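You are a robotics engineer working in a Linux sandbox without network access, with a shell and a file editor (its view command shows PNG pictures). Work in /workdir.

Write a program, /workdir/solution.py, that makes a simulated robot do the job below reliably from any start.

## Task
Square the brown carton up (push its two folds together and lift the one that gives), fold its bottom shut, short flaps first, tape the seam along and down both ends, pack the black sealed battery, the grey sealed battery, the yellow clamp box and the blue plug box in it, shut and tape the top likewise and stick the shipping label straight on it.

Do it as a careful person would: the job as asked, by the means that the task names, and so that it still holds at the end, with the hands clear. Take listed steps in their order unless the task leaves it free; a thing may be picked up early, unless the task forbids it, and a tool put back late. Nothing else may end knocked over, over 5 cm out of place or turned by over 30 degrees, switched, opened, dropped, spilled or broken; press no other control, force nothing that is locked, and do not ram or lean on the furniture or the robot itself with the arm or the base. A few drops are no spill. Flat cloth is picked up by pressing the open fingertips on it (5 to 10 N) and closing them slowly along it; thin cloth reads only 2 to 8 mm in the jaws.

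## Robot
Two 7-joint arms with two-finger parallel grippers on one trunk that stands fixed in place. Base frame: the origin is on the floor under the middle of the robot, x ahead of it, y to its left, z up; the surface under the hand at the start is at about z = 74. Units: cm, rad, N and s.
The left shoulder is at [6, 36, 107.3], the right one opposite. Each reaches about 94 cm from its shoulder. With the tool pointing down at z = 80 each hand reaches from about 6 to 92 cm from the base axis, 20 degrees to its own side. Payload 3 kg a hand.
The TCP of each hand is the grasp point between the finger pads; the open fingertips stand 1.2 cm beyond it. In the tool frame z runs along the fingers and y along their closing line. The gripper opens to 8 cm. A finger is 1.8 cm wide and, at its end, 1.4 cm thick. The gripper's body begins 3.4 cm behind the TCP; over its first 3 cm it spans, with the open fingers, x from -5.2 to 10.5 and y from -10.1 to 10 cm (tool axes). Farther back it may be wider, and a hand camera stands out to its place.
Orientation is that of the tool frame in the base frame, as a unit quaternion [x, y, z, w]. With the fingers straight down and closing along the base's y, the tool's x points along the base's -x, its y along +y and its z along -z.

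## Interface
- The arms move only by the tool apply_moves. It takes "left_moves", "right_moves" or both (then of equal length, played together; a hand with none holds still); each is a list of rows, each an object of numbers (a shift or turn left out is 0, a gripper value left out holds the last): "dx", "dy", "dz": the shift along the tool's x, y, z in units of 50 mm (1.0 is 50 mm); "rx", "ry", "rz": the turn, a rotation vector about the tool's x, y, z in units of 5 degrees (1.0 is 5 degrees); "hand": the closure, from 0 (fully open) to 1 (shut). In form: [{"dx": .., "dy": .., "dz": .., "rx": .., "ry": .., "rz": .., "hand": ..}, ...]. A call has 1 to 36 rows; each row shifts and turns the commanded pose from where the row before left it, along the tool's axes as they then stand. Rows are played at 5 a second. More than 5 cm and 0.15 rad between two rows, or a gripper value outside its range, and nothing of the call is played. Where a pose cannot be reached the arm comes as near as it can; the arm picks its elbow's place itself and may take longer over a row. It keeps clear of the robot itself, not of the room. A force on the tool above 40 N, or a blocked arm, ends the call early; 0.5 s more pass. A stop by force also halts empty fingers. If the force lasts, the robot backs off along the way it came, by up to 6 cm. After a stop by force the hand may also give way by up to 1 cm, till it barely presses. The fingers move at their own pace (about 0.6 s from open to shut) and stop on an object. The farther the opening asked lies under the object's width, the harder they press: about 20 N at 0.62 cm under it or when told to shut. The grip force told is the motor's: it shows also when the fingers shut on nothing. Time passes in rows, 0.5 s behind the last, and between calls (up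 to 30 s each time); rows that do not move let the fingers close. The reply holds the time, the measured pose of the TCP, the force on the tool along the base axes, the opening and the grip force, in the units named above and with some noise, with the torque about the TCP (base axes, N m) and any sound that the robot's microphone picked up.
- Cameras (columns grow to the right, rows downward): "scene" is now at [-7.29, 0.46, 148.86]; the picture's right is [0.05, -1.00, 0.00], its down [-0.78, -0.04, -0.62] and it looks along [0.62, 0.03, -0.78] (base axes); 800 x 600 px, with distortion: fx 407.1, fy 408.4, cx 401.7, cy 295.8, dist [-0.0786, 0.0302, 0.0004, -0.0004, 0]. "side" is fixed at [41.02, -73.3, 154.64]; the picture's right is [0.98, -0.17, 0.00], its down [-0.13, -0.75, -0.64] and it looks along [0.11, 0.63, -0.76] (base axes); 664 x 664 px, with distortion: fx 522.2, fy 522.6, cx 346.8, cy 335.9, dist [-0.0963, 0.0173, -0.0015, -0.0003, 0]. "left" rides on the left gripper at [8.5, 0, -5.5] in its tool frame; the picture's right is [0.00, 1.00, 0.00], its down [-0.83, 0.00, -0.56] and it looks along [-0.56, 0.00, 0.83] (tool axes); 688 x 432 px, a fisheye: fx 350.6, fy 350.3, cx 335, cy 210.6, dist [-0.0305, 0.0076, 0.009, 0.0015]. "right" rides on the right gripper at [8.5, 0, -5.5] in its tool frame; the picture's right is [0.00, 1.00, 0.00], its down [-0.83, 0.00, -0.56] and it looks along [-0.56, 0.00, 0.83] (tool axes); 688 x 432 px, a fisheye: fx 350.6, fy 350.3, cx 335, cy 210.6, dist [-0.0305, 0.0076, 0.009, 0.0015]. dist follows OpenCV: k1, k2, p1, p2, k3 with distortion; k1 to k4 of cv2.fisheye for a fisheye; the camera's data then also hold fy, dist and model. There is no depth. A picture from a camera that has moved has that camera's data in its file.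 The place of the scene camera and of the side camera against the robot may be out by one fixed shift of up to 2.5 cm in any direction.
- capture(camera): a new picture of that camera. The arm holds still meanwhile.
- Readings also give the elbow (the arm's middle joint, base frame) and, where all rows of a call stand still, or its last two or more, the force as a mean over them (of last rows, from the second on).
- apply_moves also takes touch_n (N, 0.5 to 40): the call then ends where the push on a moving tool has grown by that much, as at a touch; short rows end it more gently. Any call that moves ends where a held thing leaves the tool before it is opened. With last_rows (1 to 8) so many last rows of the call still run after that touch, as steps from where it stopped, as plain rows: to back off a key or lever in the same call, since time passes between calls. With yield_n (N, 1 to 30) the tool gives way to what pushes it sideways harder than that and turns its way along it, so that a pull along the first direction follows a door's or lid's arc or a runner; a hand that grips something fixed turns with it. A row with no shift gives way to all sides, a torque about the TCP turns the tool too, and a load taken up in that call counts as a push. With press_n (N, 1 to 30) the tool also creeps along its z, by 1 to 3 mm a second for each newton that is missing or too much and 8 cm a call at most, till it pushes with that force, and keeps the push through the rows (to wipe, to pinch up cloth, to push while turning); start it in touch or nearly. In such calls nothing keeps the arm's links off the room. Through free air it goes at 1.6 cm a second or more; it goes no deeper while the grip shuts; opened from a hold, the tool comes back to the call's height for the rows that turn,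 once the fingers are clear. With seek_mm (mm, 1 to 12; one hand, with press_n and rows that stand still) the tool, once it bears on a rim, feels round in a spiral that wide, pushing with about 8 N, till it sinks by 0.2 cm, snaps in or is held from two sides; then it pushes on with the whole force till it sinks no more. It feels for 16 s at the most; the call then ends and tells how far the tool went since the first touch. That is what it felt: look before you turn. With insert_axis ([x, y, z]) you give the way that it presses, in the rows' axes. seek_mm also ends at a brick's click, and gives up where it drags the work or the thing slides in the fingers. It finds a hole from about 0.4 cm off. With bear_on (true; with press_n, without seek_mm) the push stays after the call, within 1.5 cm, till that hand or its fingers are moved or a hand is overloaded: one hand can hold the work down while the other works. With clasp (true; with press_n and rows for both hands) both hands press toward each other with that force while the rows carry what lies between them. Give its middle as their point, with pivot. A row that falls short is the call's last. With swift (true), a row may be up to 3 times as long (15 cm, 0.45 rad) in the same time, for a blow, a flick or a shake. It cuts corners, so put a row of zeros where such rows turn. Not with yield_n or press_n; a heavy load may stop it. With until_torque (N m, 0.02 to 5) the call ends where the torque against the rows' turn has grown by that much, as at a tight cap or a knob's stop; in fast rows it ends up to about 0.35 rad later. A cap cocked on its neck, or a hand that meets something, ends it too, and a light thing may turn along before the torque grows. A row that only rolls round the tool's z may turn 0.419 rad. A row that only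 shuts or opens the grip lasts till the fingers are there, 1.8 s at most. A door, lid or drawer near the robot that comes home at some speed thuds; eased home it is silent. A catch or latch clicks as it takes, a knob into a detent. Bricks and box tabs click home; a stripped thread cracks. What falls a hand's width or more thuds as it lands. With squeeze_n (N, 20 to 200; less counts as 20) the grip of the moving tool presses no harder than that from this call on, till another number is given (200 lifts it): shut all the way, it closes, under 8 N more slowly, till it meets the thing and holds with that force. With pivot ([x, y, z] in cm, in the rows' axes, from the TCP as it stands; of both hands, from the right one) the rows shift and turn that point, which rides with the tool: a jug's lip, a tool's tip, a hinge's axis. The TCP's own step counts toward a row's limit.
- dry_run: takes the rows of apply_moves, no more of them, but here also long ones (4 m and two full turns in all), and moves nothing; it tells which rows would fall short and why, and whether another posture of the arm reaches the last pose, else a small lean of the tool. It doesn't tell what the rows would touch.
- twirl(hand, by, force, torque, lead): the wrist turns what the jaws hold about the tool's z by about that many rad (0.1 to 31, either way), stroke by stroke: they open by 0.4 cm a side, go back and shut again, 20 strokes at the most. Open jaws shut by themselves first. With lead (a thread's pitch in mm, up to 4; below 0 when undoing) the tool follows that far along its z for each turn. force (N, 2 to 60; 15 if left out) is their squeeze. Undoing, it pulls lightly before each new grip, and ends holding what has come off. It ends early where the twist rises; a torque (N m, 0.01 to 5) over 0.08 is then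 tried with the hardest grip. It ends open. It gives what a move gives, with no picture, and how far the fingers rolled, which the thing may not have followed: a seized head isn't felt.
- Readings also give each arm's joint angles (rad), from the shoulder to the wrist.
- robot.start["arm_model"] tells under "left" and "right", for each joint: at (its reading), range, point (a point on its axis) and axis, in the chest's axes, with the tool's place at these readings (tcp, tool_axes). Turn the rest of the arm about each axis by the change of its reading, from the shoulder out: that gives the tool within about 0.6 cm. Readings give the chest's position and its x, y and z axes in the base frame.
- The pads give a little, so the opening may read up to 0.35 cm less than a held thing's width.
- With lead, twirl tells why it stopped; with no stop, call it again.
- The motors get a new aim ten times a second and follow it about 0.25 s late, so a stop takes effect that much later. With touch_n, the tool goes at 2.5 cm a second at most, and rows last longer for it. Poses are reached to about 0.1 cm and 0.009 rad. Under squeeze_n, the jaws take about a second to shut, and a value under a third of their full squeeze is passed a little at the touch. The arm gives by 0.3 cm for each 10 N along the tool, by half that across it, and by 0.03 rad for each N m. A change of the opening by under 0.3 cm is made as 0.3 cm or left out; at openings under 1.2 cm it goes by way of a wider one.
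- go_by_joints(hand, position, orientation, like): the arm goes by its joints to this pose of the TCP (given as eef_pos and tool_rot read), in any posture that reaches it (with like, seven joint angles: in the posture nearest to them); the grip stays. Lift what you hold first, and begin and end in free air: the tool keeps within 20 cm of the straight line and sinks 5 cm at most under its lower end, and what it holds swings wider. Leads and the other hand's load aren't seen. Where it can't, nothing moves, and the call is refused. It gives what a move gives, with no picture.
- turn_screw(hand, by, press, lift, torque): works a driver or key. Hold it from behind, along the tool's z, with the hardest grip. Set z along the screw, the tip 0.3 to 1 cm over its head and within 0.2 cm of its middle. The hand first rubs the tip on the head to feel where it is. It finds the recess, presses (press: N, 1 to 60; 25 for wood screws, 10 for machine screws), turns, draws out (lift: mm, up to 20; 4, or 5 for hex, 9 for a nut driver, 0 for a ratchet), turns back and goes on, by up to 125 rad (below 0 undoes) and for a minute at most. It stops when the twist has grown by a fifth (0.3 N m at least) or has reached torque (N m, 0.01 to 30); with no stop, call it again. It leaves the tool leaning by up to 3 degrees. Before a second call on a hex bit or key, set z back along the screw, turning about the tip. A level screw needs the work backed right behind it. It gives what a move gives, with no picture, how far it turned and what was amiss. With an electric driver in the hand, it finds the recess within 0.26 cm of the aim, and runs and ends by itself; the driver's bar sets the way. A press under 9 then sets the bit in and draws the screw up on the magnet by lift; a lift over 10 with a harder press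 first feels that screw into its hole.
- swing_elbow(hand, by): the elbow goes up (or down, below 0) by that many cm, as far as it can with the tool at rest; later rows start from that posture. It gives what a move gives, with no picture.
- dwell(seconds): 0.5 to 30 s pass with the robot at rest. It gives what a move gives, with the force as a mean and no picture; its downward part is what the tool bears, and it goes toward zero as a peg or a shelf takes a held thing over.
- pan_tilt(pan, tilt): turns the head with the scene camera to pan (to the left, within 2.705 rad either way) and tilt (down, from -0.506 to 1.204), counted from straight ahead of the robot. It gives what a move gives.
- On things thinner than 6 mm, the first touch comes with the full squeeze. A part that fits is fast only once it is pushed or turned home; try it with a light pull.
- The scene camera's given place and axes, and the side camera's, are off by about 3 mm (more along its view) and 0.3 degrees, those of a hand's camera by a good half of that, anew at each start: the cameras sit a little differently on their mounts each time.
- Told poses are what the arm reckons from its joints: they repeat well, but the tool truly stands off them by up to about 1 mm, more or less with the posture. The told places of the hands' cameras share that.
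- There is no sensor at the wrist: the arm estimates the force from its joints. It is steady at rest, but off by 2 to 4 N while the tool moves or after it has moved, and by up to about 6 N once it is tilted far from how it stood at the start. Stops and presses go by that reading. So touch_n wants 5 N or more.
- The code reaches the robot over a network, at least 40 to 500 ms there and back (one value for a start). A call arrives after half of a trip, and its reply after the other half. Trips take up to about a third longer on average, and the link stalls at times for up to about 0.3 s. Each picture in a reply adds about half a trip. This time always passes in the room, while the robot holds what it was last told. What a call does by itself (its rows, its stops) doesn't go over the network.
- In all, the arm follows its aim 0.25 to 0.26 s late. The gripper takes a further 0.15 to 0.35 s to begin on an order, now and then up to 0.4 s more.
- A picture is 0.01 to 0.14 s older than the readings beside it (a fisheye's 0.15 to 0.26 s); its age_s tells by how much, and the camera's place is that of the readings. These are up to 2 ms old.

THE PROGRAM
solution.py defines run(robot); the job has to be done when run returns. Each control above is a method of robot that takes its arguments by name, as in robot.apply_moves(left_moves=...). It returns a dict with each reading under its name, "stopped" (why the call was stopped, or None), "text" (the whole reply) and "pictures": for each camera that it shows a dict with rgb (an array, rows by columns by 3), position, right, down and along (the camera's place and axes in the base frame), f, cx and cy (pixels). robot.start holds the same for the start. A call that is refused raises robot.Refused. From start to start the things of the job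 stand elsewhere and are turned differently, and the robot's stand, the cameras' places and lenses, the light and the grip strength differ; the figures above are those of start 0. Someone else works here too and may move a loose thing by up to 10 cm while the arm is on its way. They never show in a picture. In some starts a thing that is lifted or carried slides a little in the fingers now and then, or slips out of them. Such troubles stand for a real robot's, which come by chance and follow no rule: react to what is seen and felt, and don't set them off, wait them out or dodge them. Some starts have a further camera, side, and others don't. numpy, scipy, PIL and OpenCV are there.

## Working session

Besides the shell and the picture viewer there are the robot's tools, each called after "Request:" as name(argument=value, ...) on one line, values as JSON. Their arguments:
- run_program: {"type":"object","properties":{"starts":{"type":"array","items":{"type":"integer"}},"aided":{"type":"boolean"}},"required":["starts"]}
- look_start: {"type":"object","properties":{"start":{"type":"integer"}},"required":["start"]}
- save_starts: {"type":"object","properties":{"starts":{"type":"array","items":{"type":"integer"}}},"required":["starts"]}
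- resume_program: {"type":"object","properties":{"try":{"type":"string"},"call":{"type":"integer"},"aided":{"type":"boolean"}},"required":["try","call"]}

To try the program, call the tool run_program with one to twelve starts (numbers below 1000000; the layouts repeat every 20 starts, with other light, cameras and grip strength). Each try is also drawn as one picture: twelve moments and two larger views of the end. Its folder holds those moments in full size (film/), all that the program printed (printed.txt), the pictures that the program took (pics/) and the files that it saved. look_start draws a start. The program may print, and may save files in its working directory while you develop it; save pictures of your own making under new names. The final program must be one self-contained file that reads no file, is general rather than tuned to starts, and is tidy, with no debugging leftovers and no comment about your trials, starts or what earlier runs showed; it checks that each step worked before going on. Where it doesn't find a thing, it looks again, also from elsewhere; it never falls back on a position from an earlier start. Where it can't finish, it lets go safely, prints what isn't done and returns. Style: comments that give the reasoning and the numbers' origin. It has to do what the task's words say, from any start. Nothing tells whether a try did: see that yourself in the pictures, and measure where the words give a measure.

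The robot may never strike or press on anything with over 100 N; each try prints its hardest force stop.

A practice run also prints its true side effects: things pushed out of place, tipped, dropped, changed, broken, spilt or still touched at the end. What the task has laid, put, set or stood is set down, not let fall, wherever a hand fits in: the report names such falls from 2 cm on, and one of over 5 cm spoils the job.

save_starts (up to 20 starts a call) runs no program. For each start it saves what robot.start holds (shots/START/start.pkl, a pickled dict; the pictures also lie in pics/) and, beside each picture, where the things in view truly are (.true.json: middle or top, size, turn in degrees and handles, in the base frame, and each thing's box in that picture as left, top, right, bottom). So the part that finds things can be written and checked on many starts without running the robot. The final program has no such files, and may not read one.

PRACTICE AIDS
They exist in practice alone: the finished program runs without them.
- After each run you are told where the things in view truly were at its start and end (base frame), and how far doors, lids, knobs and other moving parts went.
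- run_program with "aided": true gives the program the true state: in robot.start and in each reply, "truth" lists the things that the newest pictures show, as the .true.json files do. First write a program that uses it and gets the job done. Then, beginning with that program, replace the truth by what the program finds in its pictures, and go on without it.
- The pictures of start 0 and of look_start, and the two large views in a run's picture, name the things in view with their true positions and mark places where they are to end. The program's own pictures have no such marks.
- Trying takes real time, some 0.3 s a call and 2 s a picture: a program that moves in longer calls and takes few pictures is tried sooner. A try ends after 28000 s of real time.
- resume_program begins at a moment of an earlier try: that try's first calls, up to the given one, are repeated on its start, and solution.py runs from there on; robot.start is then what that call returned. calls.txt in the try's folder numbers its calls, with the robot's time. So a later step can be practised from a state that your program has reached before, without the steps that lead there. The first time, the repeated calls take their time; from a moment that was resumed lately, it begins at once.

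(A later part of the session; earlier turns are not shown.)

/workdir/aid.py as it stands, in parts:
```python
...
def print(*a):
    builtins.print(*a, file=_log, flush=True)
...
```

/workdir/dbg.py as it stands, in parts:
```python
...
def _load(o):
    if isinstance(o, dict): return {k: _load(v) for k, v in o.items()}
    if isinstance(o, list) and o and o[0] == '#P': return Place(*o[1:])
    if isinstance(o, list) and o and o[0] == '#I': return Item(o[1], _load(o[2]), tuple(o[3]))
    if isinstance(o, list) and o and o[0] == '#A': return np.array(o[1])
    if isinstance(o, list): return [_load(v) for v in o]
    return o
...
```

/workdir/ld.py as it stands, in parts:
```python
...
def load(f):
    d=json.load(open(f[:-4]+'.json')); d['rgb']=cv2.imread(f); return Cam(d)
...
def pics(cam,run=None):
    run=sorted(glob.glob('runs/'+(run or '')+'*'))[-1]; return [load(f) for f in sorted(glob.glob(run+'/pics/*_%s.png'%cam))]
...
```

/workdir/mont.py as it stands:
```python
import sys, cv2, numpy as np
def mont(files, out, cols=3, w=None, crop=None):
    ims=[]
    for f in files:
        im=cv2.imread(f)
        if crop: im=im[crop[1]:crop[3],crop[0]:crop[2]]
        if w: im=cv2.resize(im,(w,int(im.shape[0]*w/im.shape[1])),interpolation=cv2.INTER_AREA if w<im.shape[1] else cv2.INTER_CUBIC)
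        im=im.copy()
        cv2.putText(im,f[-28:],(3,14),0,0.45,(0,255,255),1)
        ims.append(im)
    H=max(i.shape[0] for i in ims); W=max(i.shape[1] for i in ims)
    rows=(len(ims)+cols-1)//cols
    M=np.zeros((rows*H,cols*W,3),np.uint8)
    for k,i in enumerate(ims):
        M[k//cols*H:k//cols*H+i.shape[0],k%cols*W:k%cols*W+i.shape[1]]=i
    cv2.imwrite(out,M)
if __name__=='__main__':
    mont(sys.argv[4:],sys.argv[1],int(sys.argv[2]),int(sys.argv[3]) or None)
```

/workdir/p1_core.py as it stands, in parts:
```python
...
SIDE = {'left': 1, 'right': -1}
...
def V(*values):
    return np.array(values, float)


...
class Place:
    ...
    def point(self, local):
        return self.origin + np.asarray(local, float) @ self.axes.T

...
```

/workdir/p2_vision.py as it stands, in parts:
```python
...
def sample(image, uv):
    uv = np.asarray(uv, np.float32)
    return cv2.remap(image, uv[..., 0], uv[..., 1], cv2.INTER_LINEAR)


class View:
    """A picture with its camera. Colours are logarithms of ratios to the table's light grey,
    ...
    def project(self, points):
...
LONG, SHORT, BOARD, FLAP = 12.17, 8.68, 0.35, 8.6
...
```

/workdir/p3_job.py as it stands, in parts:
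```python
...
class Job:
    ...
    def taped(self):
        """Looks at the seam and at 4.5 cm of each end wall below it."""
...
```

```bash
cd /workdir && ./lq 075_start10 170 | awk '/STEP 4/{f=1} f' | head -120
```

```text
=== STEP 4 taping the bottom
 347.2 park:117 R[42.0,-42.0,110.0] F[1,-0,-0] g8.0
 349.6 park:119 R[42.0,-42.0,110.0] F[0,0,0] g8.0
 352.0 take_gun:689 R[49.8,-58.4,96.6] F[1,-0,-1] g8.0 G[54.9,-52.7,76.9]/32/t0
 352.0 take_gun:691 PIC ['right']
 354.6 take_gun:699 R[52.0,-57.0,81.0] F[-0,0,3] g5.5
 357.0 take_gun:700 R[51.9,-57.0,76.9] F[0,-1,0] g5.5
 358.2 take_gun:701 R[51.9,-57.0,76.9] F[0,-1,0] g2.7 Gh[-2.1,0.3,0.0]/32/t0
 360.2 take_gun:702 R[54.3,-55.6,76.9] F[-1,-0,1] g2.7 Gh[0.0,0.2,0.0]/32/t0
 361.4 take_gun:703 R[54.3,-55.6,76.9] F[-1,0,1] g2.2/21N Gh[-0.0,0.0,0.0]/32/t0
       > take_gun ((55.1, -53.0, 31.5 deg), '[55.7, -52.5, 76.9] 32.0 t0')
 364.0 run_tape:792 L[44.4,7.0,101.3] F[3,0,0] g8.0 Gh[0.0,-0.0,0.0]/32/t0 w=88
 366.4 run_tape:793 L[44.5,7.1,94.8] F[3,2,10] g7.9 Gh[-0.0,0.0,0.0]/32/t0
 368.1 run_tape:794 L[44.6,6.8,94.4] F[1,1,12] g7.9 Gh[-0.0,0.0,0.0]/32/t0
 375.9 run_tape:795 R[60.5,-45.9,92.7] F[-1,-2,-6] g2.2/20N Gh[-0.0,-0.1,0.1]/0/t88
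 376.7 run_tape:795 R[61.1,-46.2,93.1] F[-1,-2,-6] g2.2/21N Gh[-0.1,-0.1,0.1]/0/t90
 376.7 handle_ang:741 PIC ['right']
       > handle_angle -0.9
 382.7 run_tape:797 R[67.9,7.2,103.9] F[-0,-2,-6] g2.2/20N Gh[-0.1,-0.1,0.0]/0/t90 w=88
 383.5 feel:772 R[67.6,7.2,104.0] F[0,-1,-7] g2.2/21N Gh[-0.0,-0.2,0.0]/-1/t90 w=88
 384.3 feel:772 R[67.3,7.1,104.0] F[1,-1,-6] g2.2/20N Gh[-0.1,-0.2,0.1]/0/t90 w=88
 385.1 feel:772 R[67.0,7.1,103.9] F[1,-1,-5] g2.2/20N Gh[-0.0,-0.2,-0.0]/0/t90 w=88
 385.9 feel:772 R[66.5,7.2,104.0] F[-0,-1,-5] g2.2/20N Gh[-0.1,-0.2,0.0]/0/t90 w=88
 386.7 feel:772 R[66.2,7.1,104.0] F[1,-1,-5] g2.2/21N Gh[-0.1,-0.2,0.1]/0/t90 w=88
 387.5 feel:772 R[66.0,7.2,103.9] F[3,-1,-5] g2.2/21N Gh[-0.1,-0.2,0.0]/0/t90 w=88
       > feel (array([13.3 ,  0.  , 12.82]), np.True_, array([13.69, -0.05, 12.66]))
 388.3 run_tape:803 R[66.0,7.2,103.9] F[2,-1,-5] g2.2/21N
 389.3 feel:772 R[65.5,7.1,103.9] F[3,-1,-6] g2.2/21N Gh[-0.0,-0.0,0.1]/-1/t90 w=88
 390.3 feel:772 R[65.0,7.1,104.0] F[4,-2,-6] g2.3/20N Gh[-0.0,0.0,0.1]/0/t90 w=88
 391.1 feel:772 R[64.7,7.1,104.0] F[6,-3,-4] g2.3/20N Gh[-0.0,0.0,0.1]/1/t90 w=88
 391.9 feel:772 R[64.5,7.0,104.0] F[7,-3,-4] g2.3/20N Gh[-0.0,0.1,0.1]/3/t91 w=88
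 392.8 feel:772 R[64.2,7.0,104.0] F[7,-3,-5] g2.4/21N Gh[-0.1,0.1,0.1]/4/t91 w=88
 393.6 feel:772 R[64.1,7.0,104.0] F[7,-3,-5] g2.4/21N Gh[-0.1,0.1,0.1]/5/t92 w=88
 394.4 feel:772 R[64.1,7.0,104.0] F[7,-2,-6] g2.4/21N Gh[0.0,0.2,0.1]/5/t92 w=88
       > feel (array([11.1 ,  0.  , 12.82]), np.False_, array([11.88, -0.25, 12.7 ]))
 397.0 run_tape:805 R[63.9,7.2,109.3] F[2,-2,-6] g2.4/20N Gh[-0.0,0.2,0.1]/7/t92 rip
 399.2 run_tape:811 R[64.5,7.2,111.7] F[-1,-2,-2] g2.2/21N Gh[-0.4,-0.1,0.2]/14/t92
 400.0 feel:772 R[64.5,7.2,111.7] F[-0,-2,2] g2.2/21N  rip
       > feel (array([11.79,  0.  , 20.32]), np.True_, array([11.86,  0.03, 20.41]))
 403.0 run_tape:814 R[56.2,7.2,111.7] F[-0,-2,3] g2.2/21N Gh[-0.4,-0.1,0.1]/13/t92 rip, rip
 405.8 run_tape:817 L[50.0,13.5,97.9] F[3,-0,-0] g8.0 Gh[-0.4,-0.2,0.1]/14/t92 w=88
 407.2 run_tape:819 L[49.9,13.5,94.6] F[2,-1,2] g8.0 Gh[-0.4,-0.1,0.1]/14/t92 w=88
 408.8 run_tape:820 L[50.0,12.9,94.3] F[-0,3,13] g8.0 Gh[-0.4,-0.2,0.1]/10/t91 w=88
 416.6 run_tape:823 R[32.2,7.1,107.9] F[-0,-2,-1] g2.3/21N Gh[-0.3,-0.0,0.1]/2/t90 w=88 rip, rip, rip, rip
 420.8 run_tape:823 R[23.7,7.1,101.2] F[0,-1,-4] g2.2/21N Gh[-0.3,-0.2,0.0]/0/t90 w=88 rip
 421.8 feel:772 R[24.1,7.1,101.1] F[-2,-1,-5] g2.2/21N Gh[-0.3,-0.2,-0.0]/0/t90 w=88
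 422.6 feel:772 R[24.4,7.2,101.2] F[-4,-1,-5] g2.2/20N Gh[-0.4,-0.3,-0.0]/0/t90 w=88 rip
 423.4 feel:772 R[24.7,7.2,101.1] F[-3,-2,-5] g2.3/21N Gh[-0.5,-0.4,-0.1]/0/t90 w=88
 424.2 feel:772 R[25.0,7.2,101.1] F[-4,-1,-5] g2.3/20N Gh[-0.5,-0.5,-0.0]/0/t90 w=88
 425.0 feel:772 R[25.3,7.1,101.1] F[-6,-1,-4] g2.4/20N Gh[-0.6,-0.6,-0.0]/0/t90 w=88
       > feel (array([-12.5 ,   0.  ,  17.32]), np.False_, array([-12.6 ,  -0.04,  16.93]))
 425.0 handle_ang:741 PIC ['right']
       > handle_angle 5.0
 426.9 run_tape:834 R[24.7,7.2,97.9] F[-2,-2,-4] g2.4/20N Gh[-0.6,-0.6,-0.1]/0/t90 w=88 rip
 429.3 run_tape:834 R[29.0,7.1,101.8] F[-2,-1,-5] g2.4/20N Gh[-0.7,-0.5,-0.0]/0/t90 w=88
 430.3 run_tape:834 R[29.6,7.1,102.2] F[-0,-2,-5] g2.4/21N Gh[-0.6,-0.6,-0.0]/0/t90 w=88
 431.1 run_tape:834 R[29.8,7.1,102.6] F[-1,-2,-5] g2.4/20N Gh[-0.7,-0.5,-0.0]/0/t90 w=88
 431.9 run_tape:834 R[29.9,7.1,102.9] F[-1,-2,-5] g2.4/20N Gh[-0.6,-0.5,-0.0]/0/t90 w=88
 432.7 run_tape:834 R[29.4,7.1,103.1] F[-1,-1,-5] g2.4/20N
 435.5 run_tape:834 R[24.7,7.2,97.5] F[-5,-2,-4] g2.4/20N Gh[-0.6,-0.6,-0.1]/0/t90 w=88
 437.9 run_tape:834 R[29.1,7.1,101.4] F[-3,-1,-4] g2.4/21N Gh[-0.6,-0.5,-0.0]/0/t90 w=88
 438.9 run_tape:834 R[29.6,7.1,101.8] F[-0,-1,-5] g2.4/21N Gh[-0.7,-0.5,-0.1]/-1/t90 w=88
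 439.7 run_tape:834 R[29.8,7.1,102.2] F[-1,-1,-5] g2.4/21N Gh[-0.6,-0.5,-0.1]/-1/t90 w=88
 440.5 run_tape:834 R[29.9,7.1,102.5] F[-0,-2,-5] g2.4/21N Gh[-0.6,-0.5,-0.0]/-1/t90 w=88
 441.3 run_tape:834 R[29.4,7.2,102.7] F[-0,-2,-5] g2.4/20N Gh[-0.7,-0.5,-0.0]/-1/t90 w=88
 444.5 run_tape:837 R[26.8,3.1,111.4] F[-1,-1,-5] g2.4/21N Gh[-0.6,-0.4,-0.0]/0/t90 w=88
 448.6 run_tape:839 L[49.9,28.7,101.9] F[4,-1,-0] g8.0 R[62.7,-16.8,109.2] F[-1,-1,-4] g2.2/20N Gh[-0.6,-0.1,0.0]/-1/t90 w=88 snap
 452.4 return_gun:732 R[61.2,-46.2,95.2] F[-1,-2,-4] g2.2/20N Gh[-0.6,-0.1,0.1]/-1/t90 w=88
 460.2 return_gun:733 R[53.6,-56.1,77.7] F[0,-0,-2] g2.2/20N Gh[-0.6,0.0,0.0]/43/t2 w=88
 461.2 return_gun:733 R[53.7,-56.1,77.7] F[2,-0,-1] g2.2/20N Gh[-0.7,0.0,0.1]/32/t3 w=88
 462.6 return_gun:734 R[53.7,-56.1,77.0] F[1,-0,-2] g2.2/21N Gh[-0.6,-0.1,0.1]/32/t0 w=88
 464.5 return_gun:735 L[49.9,28.7,101.8] F[3,1,3] g8.0 R[53.7,-56.1,76.9] F[0,-0,1] g3.6 G[55.7,-52.8,76.9]/32/t0 w=88
 466.3 return_gun:737 R[52.7,-56.7,88.9] F[0,-1,0] g3.6
 469.7 park:117 R[42.0,-42.0,109.9] F[0,-1,2] g8.0
 472.3 watch:127 L[44.9,24.7,114.3] F[2,1,1] g8.0 R[45.1,-10.4,114.3] F[-0,-0,0] g8.0 w=88
 472.3 watch:129 PIC ['left']
 472.3 watch:129 PIC ['right']
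       > refine [52.   7.   0.4  0.3 86.4 90.1 90.  90. ] fit 0.85
       > see_box ((52.0, 7.0, 0.4 deg), array([86., 90., 90., 90.]), 'w=88')
 476.4 taped:846 L[68.0,10.0,102.7] F[2,1,4] g8.0 R[36.0,3.8,102.9] F[1,0,0] g8.0 w=88
 476.4 taped:849 PIC ['left']
 476.4 taped:849 PIC ['right']
       > taped False
TROUBLE Trouble('the tape does not lie along the whole seam and down both ends') ['attempt:100', 'tape:862']
 477.6 let_go:92 L[68.0,10.0,102.8] F[2,1,4] g8.0 R[36.0,3.8,102.9] F[1,0,0] g8.0
 478.9 let_go:93 L[68.0,10.1,108.7] F[3,-0,2] g8.0 w=88
 483.5 park:117
 484.3 let_go:92 R[36.0,3.8,102.9] F[1,-0,2] g8.0
 485.5 let_go:93 R[36.0,3.9,108.9] F[1,-0,1] g8.0 w=88
 488.9 park:117 R[42.0,-42.0,110.0] F[1,1,2] g8.0
 491.5 watch:127 L[45.1,24.6,114.4] F[3,1,2] g8.0 R[45.0,-10.5,114.4] F[-0,-0,1] g8.0 w=88
 491.5 watch:129 PIC ['left']
 491.5 watch:129 PIC ['right']
       > refine [52.   7.   0.3  0.1 86.2 90.1 90.  90. ] fit 0.87
       > see_box ((52.0, 7.0, 0.3 deg), array([86., 90., 90., 90.]), 'w=88')
 494.6 park:117 R[42.1,-42.1,110.0] F[1,-1,-0] g8.0
 497.0 take_gun:689 R[50.0,-58.2,96.7] F[1,-1,1] g8.0 G[55.7,-52.8,76.9]/32/t0
 497.0 take_gun:691 PIC ['right']
 499.7 take_gun:699 R[52.7,-57.2,81.0] F[-0,-0,1] g5.5
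 502.1 take_gun:700 R[52.6,-57.1,76.9] F[1,-1,1] g5.5
 503.3 take_gun:701 R[52.6,-57.1,76.9] F[1,-1,1] g2.7 Gh[-2.0,0.2,-0.0]/32/t0
 505.5 take_gun:702 R[55.1,-55.6,76.9] F[-0,-1,0] g2.7 Gh[-0.0,0.2,-0.0]/32/t0
 506.7 take_gun:703 R[55.1,-55.6,76.9] F[0,0,0] g2.2/20N Gh[-0.0,-0.0,-0.0]/32/t0
       > take_gun ((55.8, -53.1, 31.2 deg), '[56.5, -52.6, 76.9] 32.0 t0')
 509.3 run_tape:792 L[44.6,6.9,101.3] F[2,0,1] g8.0 Gh[-0.0,0.0,-0.0]/32/t0 w=88
 511.7 run_tape:793 L[44.5,6.9,94.6] F[2,-0,2] g8.0 Gh[0.0,0.0,-0.0]/32/t0
 513.3 run_tape:794 L[44.7,6.5,94.3] F[0,3,16] g8.0 Gh[-0.0,-0.0,-0.0]/32/t0
 521.1 run_tape:795 R[61.3,-46.1,92.7] F[-2,-2,-4] g2.2/20N Gh[-0.1,-0.2,-0.0]/0/t88
 521.9 run_tape:795 R[62.0,-46.3,93.1] F[-1,-1,-4] g2.2/20N Gh[-0.0,-0.1,0.0]/0/t90
 521.9 handle_ang:741 PIC ['right']
       > handle_angle -1.3
 528.1 run_tape:797 R[67.8,7.2,103.9] F[-1,-2,-5] g2.2/20N Gh[-0.1,-0.2,-0.0]/0/t90 w=88
 528.9 feel:772 R[67.4,7.2,104.0] F[-1,-1,-5] g2.2/21N
 529.9 feel:772 R[67.0,7.2,104.0] F[-0,-1,-4] g2.2/20N Gh[-0.0,-0.2,-0.0]/0/t90 w=88
 530.7 feel:772 R[66.7,7.2,103.9] F[0,-2,-5] g2.2/21N Gh[-0.1,-0.2,0.0]/0/t90 w=88
 531.7 feel:772 R[66.4,7.1,104.0] F[2,-2,-4] g2.2/20N Gh[-0.0,-0.1,-0.1]/0/t90 w=88
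 532.6 feel:772 R[66.2,7.1,104.0] F[3,-2,-4] g2.2/20N Gh[-0.1,-0.2,-0.0]/0/t90 w=88
       > feel (array([13.53,  0.  , 12.82]), np.True_, array([13.71,  0.03, 12.69]))
 533.4 run_tape:803 R[66.2,7.1,104.0] F[3,-2,-4] g2.2/20N
 534.4 feel:772 R[65.7,7.1,104.0] F[4,-2,-5] g2.2/20N Gh[-0.1,-0.1,-0.0]/0/t90 w=88
```

```bash
cd /workdir && cat tl.py; cat lg; ls runs/075_start10 runs/075_start10/pics | head -80
```

```text
# tape lengths down the walls in the taped() pictures
exec(open('fs.py').read().split("if __name__")[0])
import os
def pic(f):
    d=json.load(open(f[:-4]+'.json')); d['rgb']=cv2.imread(f)[...,::-1].copy(); return d
def hv(f,gap=8):
    d=pic(f); A=np.array([d['right'],d['down'],d['along']]).T@np.array([[0,1,0],[-.8268,0,-.5625],[-.5625,0,.8268]]); return View(d,hand=(A,gap))
for pre in sys.argv[1:]:
  for d in sorted(glob.glob('runs/'+pre+'*')):
    if not os.path.exists(d+'/pics.jsonl'): continue
    P=[json.loads(l) for l in open(d+'/pics.jsonl')]; F=sorted(glob.glob(d+'/pics/*.png'),key=lambda f:int(os.path.basename(f).split('_')[0]))[-len(P):]; out=[]
    for f,p in zip(F,P):
        if not p['at'].startswith('taped'): continue
        st=_load(p['state']); box=st['box']; top=st['crease']+1.5*BOARD; end=SIDE[p['cam'][0]]; v=hv(f); t=v.colour('tape')[0]
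        zs=np.arange(0,top,.1); s=sample(t,v.project(box.point([[(end*(LONG+BOARD/2),y,top-z) for z in zs] for y in (-.9,0,.9)]))).mean(0)
        ys=np.arange(-5,5,.05); w=sample(t,v.project(box.point([[(end*8,y,top) for y in ys]])))[0]
        k=np.nonzero((s<.5)&(zs>1.2))[0]; out.append('%s %.1f y%+.1f'%('far' if end>0 else 'near',zs[k[0]] if len(k) else top,ys@w/(w.sum()+1e-6)))
    print(d[5:],' | '.join(out))
#!/bin/bash
# lg [run-prefix] : print log
d=$(ls -d /workdir/runs/${1}* | tail -1); cat $d/log.txt | cut -c1-${W:-190}
runs/075_start10:
calls.txt
film
film.png
log.txt
pics
pics.jsonl
printed.txt
solution.py
steps.jsonl

runs/075_start10/pics:
000_left.json
000_left.png
000_right.json
000_right.png
000_scene.json
000_scene.png
000_side.json
000_side.png
003_scene.json
003_scene.png
005_left.json
005_left.png
006_right.json
006_right.png
010_left.json
010_left.png
020_left.json
020_left.png
024_left.json
024_left.png
039_left.json
039_left.png
054_left.json
054_left.png
064_left.json
064_left.png
081_left.json
081_left.png
095_left.json
095_left.png
096_right.json
096_right.png
105_left.json
105_left.png
106_right.json
106_right.png
121_left.json
121_left.png
122_right.json
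122_right.png
140_left.json
140_left.png
141_right.json
141_right.png
157_left.json
157_left.png
158_right.json
158_right.png
188_left.json
188_left.png
189_right.json
189_right.png
193_right.json
193_right.png
206_right.json
206_right.png
238_right.json
238_right.png
263_left.json
263_left.png
264_right.json
264_right.png
266_left.json
266_left.png
267_right.json
267_right.png
275_left.json
275_left.png
```

```bash
cd /workdir && python3 mont.py v/a.png 2 688 runs/075_start10/pics/266_left.png runs/075_start10/pics/267_right.png $(ls runs/075_start0/pics/*.png | sort -V | grep -B100 -m1 xxx | head -0); grep taped runs/075_start0/log.txt | head; grep -n capture runs/075_start0/calls.txt | tail -22
```

```text
 480.0 taped:846 L[67.6,10.3,102.9] F[-3,-2,-1] g8.0 R[35.6,4.3,102.9] F[0,-1,-1] g8.0 B[51.7,7.1,92.1]/180 w=88 J[0.3,0.4,0.1,1.6,-0.0,1.1,-2.7][0.4,-0.1,0.6,2.3,0.1,0.9,0.9]  
 480.0 taped:849 PIC ['left']
 480.0 taped:849 PIC ['right']
       > taped False
 626.4 taped:846 L[67.9,9.7,102.8] F[-1,-1,0] g8.0 R[35.7,3.6,102.8] F[-0,-3,0] g8.0  J[0.5,0.4,-0.1,1.6,0.1,1.1,-2.8][0.6,-0.1,0.3,2.3,0.0,0.9,0.9]  
 626.4 taped:849 PIC ['left']
 626.4 taped:849 PIC ['right']
       > taped False
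 785.4 taped:846 L[67.9,9.2,102.8] F[-2,-1,-1] g8.0 R[36.1,3.0,102.7] F[0,-2,2] g8.0  J[0.7,0.5,-0.4,1.6,0.2,1.1,-2.8][0.9,-0.1,0.0,2.3,-0.0,0.9,0.9]  
 785.4 taped:849 PIC ['left']
204:204 475.8 s capture
205:205 476.2 s capture
207:207 480.2 s capture
208:208 480.6 s capture
216:216 496.6 s capture
217:217 497.0 s capture
220:220 502.5 s capture
231:231 529.6 s capture
262:262 584.4 s capture
275:275 622.1 s capture
276:276 622.5 s capture
278:278 626.6 s capture
279:279 627.0 s capture
287:287 644.0 s capture
288:288 644.3 s capture
291:291 650.7 s capture
302:302 677.3 s capture
332:332 731.7 s capture
355:355 781.2 s capture
356:356 781.6 s capture
358:358 785.6 s capture
359:359 786.0 s capture
```

View /workdir/v/a.png

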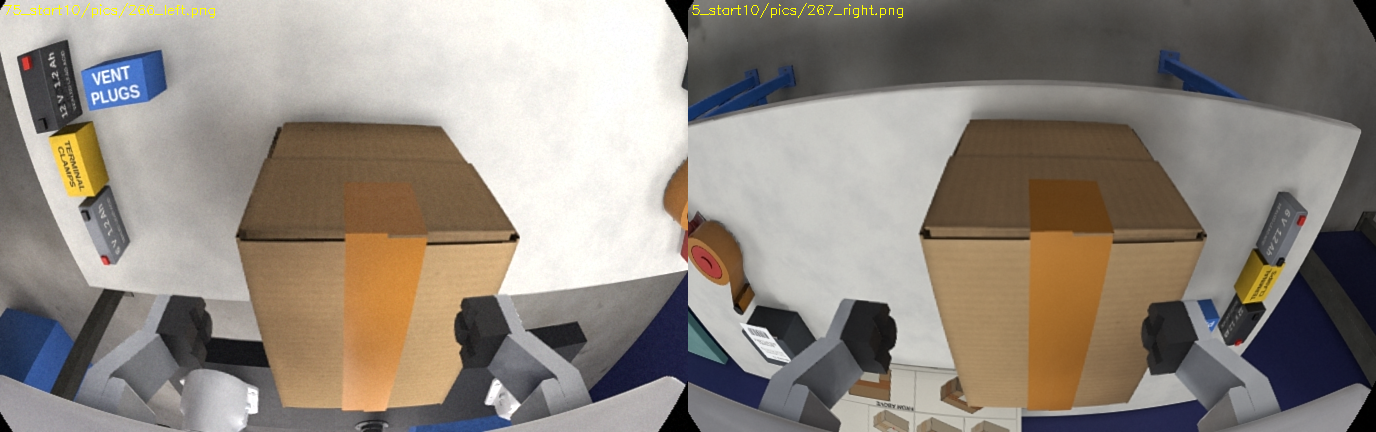

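```bash
cd /workdir && cat > tl2.py <<'EOF'
# tape contrast profiles down the walls in the taped() pictures
exec(open('fs.py').read().split("if __name__")[0])
import os
def pic(f):
    d=json.load(open(f[:-4]+'.json')); d['rgb']=cv2.imread(f)[...,::-1].copy(); return d
def hv(f,gap=8):
    d=pic(f); A=np.array([d['right'],d['down'],d['along']]).T@np.array([[0,1,0],[-.8268,0,-.5625],[-.5625,0,.8268]]); return View(d,hand=(A,gap))
for pre in sys.argv[1:]:
  for d in sorted(glob.glob('runs/'+pre+'*')):
    if not os.path.exists(d+'/pics.jsonl'): continue
    P=[json.loads(l) for l in open(d+'/pics.jsonl')]; F=sorted(glob.glob(d+'/pics/*.png'),key=lambda f:int(os.path.basename(f).split('_')[0]))[-len(P):]
    for f,p in zip(F,P):
        if not p['at'].startswith('taped'): continue
        st=_load(p['state']); box=st['box']; top=st['crease']+1.5*BOARD; end=SIDE[p['cam'][0]]; v=hv(f)
        def prof(line):
            o=[]
            for ys in ((-1.2,-.6,0,.6,1.2),(-4.4,-3.8,3.8,4.4)):
                uv=v.project(box.point([V(*[l for l in line]).reshape(-1,3)+y*Y for y in ys]))
                o.append(np.array([sample(m,uv).mean(0) for m in (v.red,v.yellow)]))
            return o[0]-o[1]
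        w=prof([(end*(LONG+BOARD/2),0,top-z) for z in np.arange(1,8.1,1)]); s=prof([(end*x,0,top) for x in (0,3,6,9,11)])
        print(d[5:].ljust(12),os.path.basename(f)[:3],'far ' if end>0 else 'near','wall r',' '.join('%3.0f'%(100*x) for x in w[0]),'| y',' '.join('%3.0f'%(100*x) for x in w[1]),'| seam r',' '.join('%3.0f'%(100*x) for x in s[0]),'y',' '.join('%3.0f'%(100*x) for x in s[1]))
EOF
python3 tl2.py 072 075
```

```text
072_start0   259 far  wall r  13  13  14  13  12   8   0   1 | y  17  15  14  16  13   9  -0  -0 | seam r  17  19  21  21  22 y  24  32  44  46  48
072_start0   260 near wall r  21  20  20  19  19  15  -0  -0 | y  47  45  40  41  36  27  -0  -1 | seam r  23  23  22  21  21 y  53  54  53  49  46
072_start1   239 far  wall r  18  16  15  14  15   3   0   1 | y  23  23  21  20  20   3   0   0 | seam r  19  19  20  22  22 y  23  28  41  45  46
072_start1   240 near wall r  18  18  17  17  16  16  -0  -0 | y  35  31  30  30  27  25  -1  -1 | seam r  22  22  22  21  21 y  46  50  51  49  47
072_start1   484 far  wall r  17  16  15  16  15  16  15  14 | y  25  23  21  20  22  19  15  13 | seam r  18  18  20  21  22 y  21  26  36  39  43
072_start1   485 near wall r  18  18  17  17  17  16  15  14 | y  32  30  29  28  26  25  23  20 | seam r  22  23  23  22  21 y  48  53  53  50  47
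072_start2   245 far  wall r  16  16  14  15  14   9  -0   0 | y  22  19  18  18  16  11  -2  -1 | seam r  19  19  20  21  21 y  31  38  43  47  48
072_start2   246 near wall r  19  20  17  18  16  11   0  -0 | y  36  35  31  32  25  17  -1   1 | seam r  22  23  22  21  21 y  48  52  52  50  46
072_start2   471 far  wall r  17  16  16  16  16  17  15  13 | y  27  24  22  21  23  23  20  16 | seam r  18  20  21  21  21 y  31  38  46  47  49
072_start2   472 near wall r  18  16  17  16  15  15  15  13 | y  32  30  26  25  23  20  18  15 | seam r  22  21  23  22  21 y  50  54  53  49  46
072_start3   258 far  wall r  14  14  13  14  13  11  -0   0 | y  19  18  16  18  14  13   0   0 | seam r  17  18  20  20  21 y  27  30  40  47  45
072_start3   259 near wall r  21  18  17  16  16  17   1  -0 | y  35  32  29  28  24  26   2  -0 | seam r  22  22  22  21  21 y  51  54  54  50  47
072_start3   485 far  wall r  16  16  15  14  14  14  13  11 | y  23  21  19  18  19  17  14   9 | seam r  14  17  19  20  21 y  17  23  33  42  43
072_start3   486 near wall r  19  17  17  16  16  16  14  14 | y  32  29  26  24  21  20  18  14 | seam r  23  22  23  21  21 y  56  57  55  52  49
072_start6   240 far  wall r  15  15  14  14  13  10   0   0 | y  19  18  15  17  14  11   1   0 | seam r  16  18  20  21  22 y  20  28  36  41  44
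072_start6   241 near wall r  22  20  20  19  19   4  -0  -0 | y  46  45  40  39  37   6  -0   0 | seam r  22  22  22  21  21 y  44  47  48  46  42
072_start6   446 far  wall r  16  15  15  14  15  15  14  12 | y  23  20  18  17  20  19  17  12 | seam r  15  17  20  21  22 y  15  24  35  41  44
072_start6   447 near wall r  19  18  17  17  16  16  16  15 | y  34  31  30  28  26  25  21  20 | seam r  22  22  22  21  22 y  45  49  48  46  44
075_start0   246 far  wall r  15  14  14  13  12  11   1   0 | y  18  16  12  15  10  11  -0  -0 | seam r  16  18  20  21  22 y  18  29  39  42  44
075_start0   247 near wall r  23  21  20  17   0  -0   0  -0 | y  52  52  47  37   0   0  -0  -0 | seam r  23  22  22  21  21 y  53  53  53  50  46
075_start0   322 far  wall r  15  13  13  14  14  13  -0   0 | y  16  16  14  15  11  13   0   0 | seam r  15  18  20  21  21 y  19  27  38  41  45
075_start0   323 near wall r  21  20  20  20  19  15   0  -0 | y  49  45  42  42  38  25  -0   0 | seam r  22  22  22  21  21 y  50  52  51  49  45
075_start0   406 far  wall r  14  13  13  13  12  11   1   1 | y  15  15  13  14  13  11  -1  -2 | seam r  16  18  21  21  21 y  18  26  40  42  45
075_start0   407 near wall r  21  21  20  20  19  16   1  -0 | y  50  46  42  42  38  30  -1  -0 | seam r  22  22  22  21  21 y  50  52  51  48  45
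075_start10  266 far  wall r  14  13  13  14  13   9   0  -0 | y  15  13  14  14  11  10   1   0 | seam r  16  19  20  20  20 y  26  34  40  43  43
075_start10  267 near wall r  23  23  21  22  21  14   0  -0 | y  57  56  52  52  49  28  -0   0 | seam r  23  22  21  21  21 y  51  52  51  48  45
075_start10  351 far  wall r  15  13  14  12  14   3   1   0 | y  16  15  14  15  12   4   1   1 | seam r  17  19  19  21  21 y  26  35  41  43  44
075_start10  352 near wall r  24  22  22  23  21  18   0   0 | y  57  57  53  54  50  40  -1  -0 | seam r  22  23  22  21  21 y  50  53  51  48  46
075_start11  257 far  wall r  16  16  16  15  15   4   0  -0 | y  27  25  23  22  20   4  -0   0 | seam r  17  19  20  21  21 y  18  28  38  43  45
075_start11  258 near wall r  19  18  17  18  16  15   0  -0 | y  32  31  30  31  28  24  -0  -1 | seam r  23  22  22  22  22 y  49  52  52  50  47
075_start11  454 far  wall r  18  17  16  16  16  17  15  14 | y  27  24  22  22  24  23  19  14 | seam r  17  18  20  21  21 y  18  24  36  43  43
075_start11  455 near wall r  17  18  17  17  16  16  15  15 | y  32  30  30  28  25  24  21  18 | seam r  22  23  22  22  22 y  48  52  53  49  46
075_start7   234 far  wall r  17  16  14  17  13  14   0  -0 | y  28  24  24  22  19  17  -0   0 | seam r  17  19  20  21  22 y  27  34  39  44  46
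075_start7   235 near wall r  18  18  18  17  17   2   0   0 | y  33  31  29  27  27   3  -0  -0 | seam r  22  22  22  21  22 y  50  52  52  50  47
075_start7   453 far  wall r  17  18  16  15  15  15  14  14 | y  23  21  22  20  20  19  15  12 | seam r  17  20  20  22  22 y  24  30  38  46  46
075_start7   454 near wall r  19  18  17  17  16  16  15  15 | y  32  30  29  26  23  22  19  16 | seam r  22  22  23  22  23 y  51  54  54  51  47
075_start8   247 far  wall r  15  14  13  14  13   5   0   1 | y  17  17  16  16  14   6   1   1 | seam r  19  20  21  20  21 y  30  35  42  45  46
075_start8   248 near wall r  23  21  22  22  20  21   1   0 | y  60  55  54  53  51  50   2  -0 | seam r  21  22  22  21  21 y  42  48  49  47  42
075_start8   450 far  wall r  17  17  15  15  16  16  14  14 | y  24  21  18  20  22  22  18  14 | seam r  18  19  21  21  21 y  29  32  39  44  46
075_start8   451 near wall r  24  22  21  21  19  17  16  16 | y  60  53  49  50  41  27  24  20 | seam r  22  22  22  22  21 y  47  52  51  48  45
075_start9   234 far  wall r  16  17  16  16  15   7  -1  -1 | y  28  28  25  24  22   9   1   0 | seam r  17  18  20  21  21 y  26  29  38  43  45
075_start9   235 near wall r  21  18  18  18   1   1  -0   0 | y  36  31  29  30  -1  -1   1   0 | seam r  22  22  22  22  20 y  47  56  56  49  47
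```

```bash
cd /workdir && for r in 075_start0 075_start9 075_start7; do echo $r; ./lq $r 150 | awk '/STEP 4/{f=1} f' | awk '/run_tape:823/{g=1} g' | awk '{print} /run_tape:839/{exit}'; done; echo second; ./lq 075_start0 150 | awk '$1>570 && $1<600 || />/ && 0' 
```

```text
075_start0
 428.4 run_tape:823 R[31.8,7.5,107.9] F[-0,1,3] g2.3/20N Gh[-0.1,0.1,0.1]/3/t92 w=88 rip, rip, rip, rip
 432.8 run_tape:823 R[23.2,7.6,101.3] F[-2,0,1] g2.2/20N Gh[-0.3,-0.1,0.1]/1/t91 w=88 rip
 433.9 feel:772 R[23.7,7.6,101.3] F[-1,1,-1] g2.2/20N
 435.1 feel:772 R[24.0,7.6,101.3] F[-4,-0,0] g2.2/20N Gh[-0.4,-0.1,0.1]/1/t91 w=88 rip
 436.0 feel:772 R[24.1,7.6,101.3] F[-5,0,0] g2.2/19N Gh[-0.4,-0.2,0.0]/1/t91 w=88
 437.1 feel:772 R[24.4,7.6,101.4] F[-4,1,-1] g2.3/19N
 438.0 feel:772 R[24.5,7.6,101.3] F[-4,0,-0] g2.3/20N Gh[-0.5,-0.3,0.1]/1/t91 w=88
 439.1 feel:772 R[24.7,7.5,101.3] F[-4,-0,-0] g2.4/20N
 440.0 feel:772 R[24.8,7.5,101.3] F[-4,0,-0] g2.3/19N
       > feel (array([-12.56,   0.  ,  17.32]), np.False_, array([-12.84,  -0.06,  17.06]))
 440.0 handle_ang:741 PIC ['right']
       > handle_angle 5.5
 442.1 run_tape:834 R[24.4,7.6,97.9] F[-6,-0,0] g2.4/19N Gh[-0.5,-0.4,0.0]/1/t91 w=88
 444.7 run_tape:834 R[28.8,7.5,101.7] F[-2,1,0] g2.4/20N Gh[-0.5,-0.4,0.1]/2/t91 w=88 snap
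 448.1 run_tape:837 R[26.4,3.5,111.5] F[0,1,-2] g2.4/20N Gh[-0.6,-0.5,0.1]/2/t91 w=88
 451.6 run_tape:839 L[49.5,28.9,101.6] F[-3,-3,-2] g8.0 R[62.2,-16.8,109.3] F[-0,0,-1] g2.2/19N Gh[-0.5,-0.1,0.0]/6/t91 w=88
075_start9
 409.5 run_tape:823 R[32.3,8.4,107.9] F[2,-1,3] g2.3/21N Gh[-0.1,0.1,0.1]/2/t91 w=88 rip, rip, rip, rip
 413.9 run_tape:823 R[23.7,8.5,101.2] F[-0,-0,-2] g2.2/21N Gh[-0.3,-0.2,0.1]/1/t91 w=88 rip
 415.0 feel:772 R[24.2,8.5,101.2] F[-0,0,-1] g2.2/20N Gh[-0.2,-0.1,0.0]/1/t91 w=88
 416.1 feel:772 R[24.5,8.5,101.1] F[-3,0,-1] g2.2/21N Gh[-0.3,-0.2,0.0]/1/t91 w=88
 417.1 feel:772 R[24.7,8.5,101.1] F[-4,0,-2] g2.2/21N Gh[-0.4,-0.2,-0.0]/1/t91 w=88 rip
 418.0 feel:772 R[24.9,8.5,101.1] F[-4,-1,-3] g2.3/21N Gh[-0.4,-0.3,-0.0]/1/t91 w=88
 419.0 feel:772 R[25.1,8.5,101.1] F[-3,-2,-1] g2.3/20N Gh[-0.4,-0.2,0.0]/1/t90 w=88
 419.9 feel:772 R[25.3,8.5,101.1] F[-4,-1,-1] g2.3/20N Gh[-0.4,-0.4,0.0]/1/t90 w=88
       > feel (array([-12.46,   0.  ,  17.32]), np.False_, array([-12.81,   0.11,  16.8 ]))
 419.9 handle_ang:741 PIC ['right']
       > handle_angle 5.9
 422.1 run_tape:834 R[25.3,8.5,98.0] F[-3,-1,-2] g2.4/21N Gh[-0.5,-0.4,0.0]/1/t90 w=88
 424.6 run_tape:834 R[29.6,8.4,101.8] F[-2,-1,-2] g2.4/20N Gh[-0.5,-0.4,0.0]/0/t90 w=88 snap
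 428.0 run_tape:837 R[26.8,4.4,111.5] F[0,-1,-2] g2.3/20N Gh[-0.5,-0.3,0.1]/1/t91 w=88
 431.6 run_tape:839 L[50.0,29.8,101.7] F[1,3,-0] g8.0 R[62.5,-15.9,109.2] F[0,-0,-2] g2.2/21N Gh[-0.5,-0.1,-0.0]/4/t91 w=88
075_start7
 422.8 run_tape:823 R[31.6,7.1,107.8] F[3,-2,6] g2.3/22N Gh[-0.1,-0.0,0.0]/1/t91 w=88 rip, rip, rip, rip
 427.2 run_tape:823 R[23.1,7.1,101.2] F[4,-2,1] g2.2/22N Gh[-0.3,-0.1,-0.1]/0/t90 w=88 rip
 428.4 feel:772 R[23.6,7.1,101.3] F[3,-2,-0] g2.2/21N Gh[-0.3,-0.1,-0.1]/0/t90 w=88
 429.6 feel:772 R[23.9,7.1,101.2] F[-2,-1,0] g2.2/22N Gh[-0.3,-0.1,-0.0]/0/t90 w=88 rip
 430.6 feel:772 R[24.1,7.1,101.2] F[-1,-2,0] g2.2/22N Gh[-0.3,-0.2,-0.1]/0/t90 w=88
 431.6 feel:772 R[24.3,7.1,101.2] F[-4,-2,0] g2.3/22N Gh[-0.3,-0.2,-0.0]/0/t90 w=88
 432.5 feel:772 R[24.5,7.1,101.2] F[-4,-1,0] g2.3/22N Gh[-0.4,-0.2,-0.1]/0/t90 w=88
 433.5 feel:772 R[24.6,7.1,101.2] F[-4,-2,0] g2.3/22N Gh[-0.4,-0.4,-0.0]/0/t90 w=88
       > feel (array([-12.22,   0.  ,  17.32]), np.True_, array([-12.58,  -0.02,  16.9 ]))
 433.5 handle_ang:741 PIC ['right']
       > handle_angle 4.5
 435.8 run_tape:834 R[24.5,7.2,98.0] F[-1,-2,0] g2.3/22N Gh[-0.5,-0.4,-0.1]/0/t90 w=88 rip
 438.4 run_tape:834 R[28.9,7.1,101.8] F[-1,-2,-1] g2.4/22N  snap
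 441.8 run_tape:837 R[26.0,3.1,111.4] F[2,-1,-1] g2.4/21N Gh[-0.4,-0.4,-0.0]/1/t90 w=88
 446.1 run_tape:839 L[49.0,28.8,101.8] F[-2,1,-0] g8.0 R[61.9,-16.9,109.2] F[3,-2,-1] g2.2/22N Gh[-0.4,-0.1,-0.1]/1/t90 w=88
second
 572.6 run_tape:823 R[31.9,7.4,107.6] F[1,-0,6] g2.3/19N Gh[-0.1,0.1,0.0]/1/t91 w=88 rip, rip, rip, rip
 577.0 run_tape:823 R[23.4,7.4,101.1] F[-1,-0,-1] g2.2/20N Gh[-0.2,-0.1,-0.0]/1/t90 w=88 rip
 578.1 feel:772 R[23.8,7.4,101.1] F[-2,-0,-1] g2.2/19N Gh[-0.2,-0.1,0.0]/1/t90 w=88
 579.3 feel:772 R[24.1,7.4,101.1] F[-3,-1,-1] g2.2/19N Gh[-0.2,-0.1,-0.0]/1/t90 w=88
 580.3 feel:772 R[24.3,7.5,101.1] F[-3,1,-0] g2.2/19N Gh[-0.3,-0.1,-0.0]/0/t90 w=88 rip
 581.2 feel:772 R[24.5,7.4,101.1] F[-3,0,0] g2.3/20N Gh[-0.3,-0.2,-0.1]/0/t90 w=88
 582.2 feel:772 R[24.7,7.4,101.1] F[-3,0,0] g2.3/20N Gh[-0.4,-0.3,-0.0]/0/t90 w=88
 583.1 feel:772 R[24.9,7.4,101.0] F[-5,-1,-1] g2.3/19N Gh[-0.3,-0.3,-0.0]/0/t90 w=88
 584.1 feel:772 R[24.9,7.5,101.0] F[-4,-1,-1] g2.3/19N Gh[-0.4,-0.3,-0.1]/0/t90 w=88
 584.1 handle_ang:741 PIC ['right']
 586.3 run_tape:834 R[24.8,7.4,97.9] F[-4,0,-1] g2.3/20N Gh[-0.4,-0.4,-0.0]/0/t90 w=88 rip
 588.8 run_tape:834 R[29.1,7.4,101.8] F[-3,2,-1] g2.4/20N Gh[-0.4,-0.3,-0.1]/0/t90 w=88 snap
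 592.2 run_tape:837 R[26.4,3.4,111.3] F[0,1,-2] g2.4/20N Gh[-0.5,-0.4,-0.1]/0/t90 w=88
 596.5 run_tape:839 L[49.7,28.7,101.6] F[-3,-2,-1] g8.0 R[62.3,-16.6,109.3] F[-2,1,-3] g2.2/20N Gh[-0.4,-0.2,-0.0]/-1/t90 w=88
```

```bash
cd /workdir && ./lq 075_start9 170 | awk '/STEP 8/{f=1} f' | head -70; ./lq 075_start10 170 | awk '$1>640 && $1<680'
```

```text
=== STEP 8 taping the top
 790.0 park:117 R[42.0,-42.0,110.0] F[1,0,-0] g8.0
 792.0 take_gun:689 R[34.5,-38.7,96.6] F[-0,-0,-1] g8.0 G[40.0,-33.2,76.9]/33/t0
 792.0 take_gun:691 PIC ['right']
 795.2 take_gun:699 R[36.7,-37.4,81.0] F[-0,1,0] g5.5 G[40.0,-33.2,76.9]/33/t0
 797.7 take_gun:700 R[36.5,-37.4,76.8] F[-1,0,-0] g5.5
 799.0 take_gun:701 R[36.5,-37.4,76.8] F[-0,0,-0] g2.7 Gh[-2.3,-0.1,-0.1]/33/t0
 801.4 take_gun:702 R[38.8,-35.9,76.8] F[-2,-0,0] g2.7 Gh[0.0,-0.2,-0.1]/32/t0 w=88
 802.5 take_gun:703 R[38.8,-35.9,76.8] F[-2,1,2] g2.2/20N Gh[-0.0,-0.1,-0.1]/32/t0 w=88
       > take_gun ((39.6, -33.3, 32.1 deg), '[40.3, -32.9, 76.9] 32.0 t0')
 805.8 run_tape:792 L[44.5,7.9,92.8] F[2,1,1] g8.0
 808.5 run_tape:793 L[44.5,7.9,86.5] F[2,1,9] g8.0 Gh[-0.0,-0.1,-0.1]/32/t0 w=88
 810.2 run_tape:794 L[44.5,7.8,86.0] F[-2,5,10] g8.0 Gh[-0.0,-0.1,-0.1]/32/t0 w=88
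 816.6 run_tape:795 R[40.7,-25.4,89.0] F[-1,-1,0] g0.0 w=88  !! row 29 (right hand): the held thing left the tool
TROUBLE Trouble('stopped in row 29 (right hand): the held thing left the tool; the commanded pose is now the measured one') ['tape:858', 'run_tape:795', 'go:1066', 'go:-5
 817.5 let_go:92 L[44.6,7.7,85.9] F[-3,6,14] g8.0 R[40.7,-25.4,89.0] F[-1,-1,1] g0.0
 819.6 let_go:93 L[42.8,10.0,90.5] F[3,1,0] g8.0 w=88
 823.3 park:117
 824.7 let_go:92 R[40.7,-25.4,89.0] F[0,-1,1] g2.5
 826.0 let_go:93 R[42.6,-30.8,90.9] F[0,0,1] g2.5
 830.7 park:117 R[42.0,-42.0,110.0] F[1,0,-1] g8.0
 833.5 watch:127 L[45.1,26.1,113.0] F[2,1,0] g8.0 R[45.0,-10.2,113.2] F[-1,1,-0] g8.0 w=88
 833.5 watch:129 PIC ['left']
 833.5 watch:129 PIC ['right']
       > refine [51.9  8.   0.  -0.7 55.7 54.6 89.  89. ] fit 0.94
       > see_box ((51.9, 8.0, 0.0 deg), array([56., 55., 89., 89.]), 'w=88')
 837.1 park:117 R[41.9,-42.1,109.9] F[-0,0,-0] g8.0
 839.1 take_gun:689 R[34.5,-38.4,96.6] F[0,0,1] g8.0 G[41.4,-14.1,76.9]/-49/t0
 839.1 take_gun:691 PIC ['right']
 842.1 park:117 R[42.0,-42.1,110.0] F[0,-0,0] g8.0
 842.1 look_aroun:134 PIC ['scene']
 846.5 take_gun:689 R[35.8,-10.0,96.8] F[0,0,-1] g8.0 G[41.4,-14.1,76.9]/-49/t0 w=88
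 846.5 take_gun:691 PIC ['right']
 849.5 take_gun:699 R[36.7,-11.3,80.9] F[-0,0,0] g5.5
 851.8 take_gun:700 R[36.8,-11.3,77.0] F[-1,0,-1] g5.5 G[41.4,-14.1,76.9]/-49/t0 w=88
 853.1 take_gun:701 R[36.8,-11.3,77.0] F[-1,-0,-1] g2.7 Gh[-2.3,-0.2,0.0]/-49/t0 w=88
 855.3 take_gun:702 R[38.6,-13.4,77.0] F[1,2,0] g2.7 Gh[0.0,-0.2,0.1]/-49/t0 w=88
 856.6 take_gun:703 R[38.6,-13.4,77.0] F[1,-0,-1] g2.2/21N Gh[0.0,-0.1,0.1]/-49/t0 w=88
       > take_gun ((41.3, -13.7, -49.0 deg), '[41.8, -14.4, 76.9] -49.0 t0')
 860.6 run_tape:792 L[44.6,8.0,92.9] F[2,1,1] g8.0 Gh[-0.0,-0.1,0.1]/-49/t0 w=88
 863.1 run_tape:793 L[44.4,7.9,86.5] F[4,0,8] g7.9 Gh[-0.0,-0.1,0.1]/-49/t0 w=88
 864.9 run_tape:794 L[44.5,7.8,86.0] F[-2,6,10] g8.0 Gh[-0.0,-0.1,0.1]/-49/t0 w=88
 870.7 run_tape:795 R[47.1,-26.9,93.2] F[-0,-0,-3] g2.2/21N Gh[-0.0,-0.1,0.1]/1/t91 w=88
 870.7 handle_ang:741 PIC ['right']
       > handle_angle 2.1
 877.4 run_tape:797 R[67.9,7.9,95.8] F[0,-2,-2] g2.2/21N Gh[0.0,-0.1,0.1]/3/t90 w=88
 878.3 feel:772 R[67.6,7.9,95.8] F[1,-2,-2] g2.2/21N Gh[0.0,-0.1,0.1]/1/t90 w=88
 879.3 feel:772 R[67.3,7.9,95.8] F[0,0,-2] g2.2/21N Gh[-0.1,-0.1,0.1]/1/t90 w=88
 880.2 feel:772 R[66.9,7.9,95.8] F[-0,-1,-3] g2.2/20N Gh[-0.0,-0.1,0.1]/1/t90 w=88
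 881.1 feel:772 R[66.5,7.9,95.7] F[1,-2,-3] g2.2/20N
 882.1 feel:772 R[66.2,7.9,95.8] F[1,-1,-3] g2.2/21N Gh[0.0,-0.1,0.1]/1/t90 w=88
 883.0 feel:772 R[66.0,7.9,95.8] F[3,-1,-4] g2.2/20N Gh[-0.0,-0.1,0.1]/1/t90 w=88
       > feel (array([13.24,  0.  ,  4.47]), np.True_, array([13.66, -0.13,  4.57]))
 884.0 run_tape:803 R[66.0,7.9,95.8] F[3,-0,-4] g2.2/21N
 885.2 feel:772 R[65.5,7.8,95.8] F[4,-0,-2] g2.2/20N Gh[-0.0,-0.0,0.1]/2/t90 w=88 rip
 886.2 feel:772 R[65.2,7.9,95.8] F[6,-1,-3] g2.3/21N Gh[-0.0,0.1,0.1]/6/t91 w=88
 887.4 feel:772 R[64.9,7.8,95.8] F[4,0,-3] g2.3/21N Gh[0.0,0.0,0.2]/8/t92 w=88
 888.3 feel:772 R[64.6,7.9,95.8] F[5,-1,-2] g2.3/20N Gh[0.1,0.2,0.1]/9/t92 w=88
 889.2 feel:772 R[64.3,7.8,95.8] F[5,0,-2] g2.4/20N Gh[0.1,0.2,0.2]/10/t93 w=88
 890.2 feel:772 R[64.1,7.8,95.8] F[5,-1,-1] g2.4/20N Gh[0.1,0.2,0.2]/11/t93 w=88
 891.2 feel:772 R[64.0,7.8,95.8] F[7,-1,-1] g2.4/21N Gh[0.0,0.2,0.2]/11/t93 w=88
       > feel (array([11.04,  0.  ,  4.47]), np.False_, array([11.79, -0.18,  4.5 ]))
 893.9 run_tape:805 R[63.9,7.8,101.3] F[4,-1,-3] g2.4/20N Gh[0.1,0.3,0.2]/13/t94 w=88 snap, rip, rip
 896.2 run_tape:811 R[64.5,7.9,103.5] F[2,-0,-2] g2.2/21N Gh[-0.3,-0.1,0.3]/22/t93 w=88
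 897.2 feel:772 R[64.5,7.9,103.2] F[1,-1,-1] g2.2/21N
 898.1 feel:772 R[64.4,8.0,103.2] F[1,-1,5] g2.2/21N  rip
       > feel (array([11.76,  0.  , 11.72]), np.True_, array([11.85,  0.  , 11.96]))
 901.2 run_tape:814 R[56.2,8.0,103.2] F[1,-2,6] g2.2/21N Gh[-0.3,-0.1,0.2]/21/t93 w=88 rip, rip
 904.9 run_tape:817 L[49.9,14.0,89.6] F[1,3,-0] g8.0 Gh[-0.3,-0.1,0.3]/22/t93 w=88
 906.5 run_tape:819 L[49.8,14.3,86.3] F[1,2,0] g8.0
 641.8 take_gun:689 R[50.8,-58.3,96.7] F[0,-1,0] g8.0 G[56.3,-52.8,76.9]/32/t0
 641.8 take_gun:691 PIC ['right']
 644.2 take_gun:699 R[53.2,-57.2,80.9] F[0,-0,1] g5.5
 646.4 take_gun:700 R[53.2,-57.1,77.0] F[-0,0,1] g5.5
 647.6 take_gun:701 R[53.2,-57.1,77.0] F[0,0,1] g2.7 Gh[-2.1,0.3,0.1]/32/t0
 649.8 take_gun:702 R[55.6,-55.7,77.0] F[-0,-1,2] g2.7 Gh[-0.0,0.2,0.1]/32/t0
 651.0 take_gun:703 R[55.6,-55.7,77.0] F[-0,-1,2] g2.2/20N Gh[-0.0,0.0,0.1]/32/t0
 654.1 run_tape:792 L[44.7,6.3,101.2] F[2,-0,2] g8.0 Gh[-0.0,0.0,0.1]/31/t0 w=88
 656.6 run_tape:793 L[44.7,6.3,94.6] F[4,2,3] g8.0 Gh[-0.0,0.0,0.1]/31/t0
 658.2 run_tape:794 L[44.9,6.1,94.3] F[-0,3,16] g8.0 Gh[-0.0,0.0,0.1]/31/t0
 663.3 run_tape:795 R[54.0,-46.8,85.0] F[1,-2,-2] g0.0 Gh[0.1,-0.8,11.9]/-13/t0  !! row 21 (right hand): the held thing left the tool
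 664.1 let_go:92 L[44.9,6.0,94.3] F[-1,3,17] g8.0 R[54.0,-46.8,85.0] F[1,-2,-2] g0.0
 665.3 let_go:93 L[43.0,8.6,98.9] F[2,-1,0] g8.0
 668.3 park:117
 669.5 let_go:92 R[54.0,-46.8,85.0] F[-0,-2,-1] g2.5
 670.7 let_go:93 R[56.6,-50.5,88.9] F[-0,-2,-1] g2.5
 674.1 park:117 R[42.0,-42.0,110.0] F[1,-1,-1] g8.0
```

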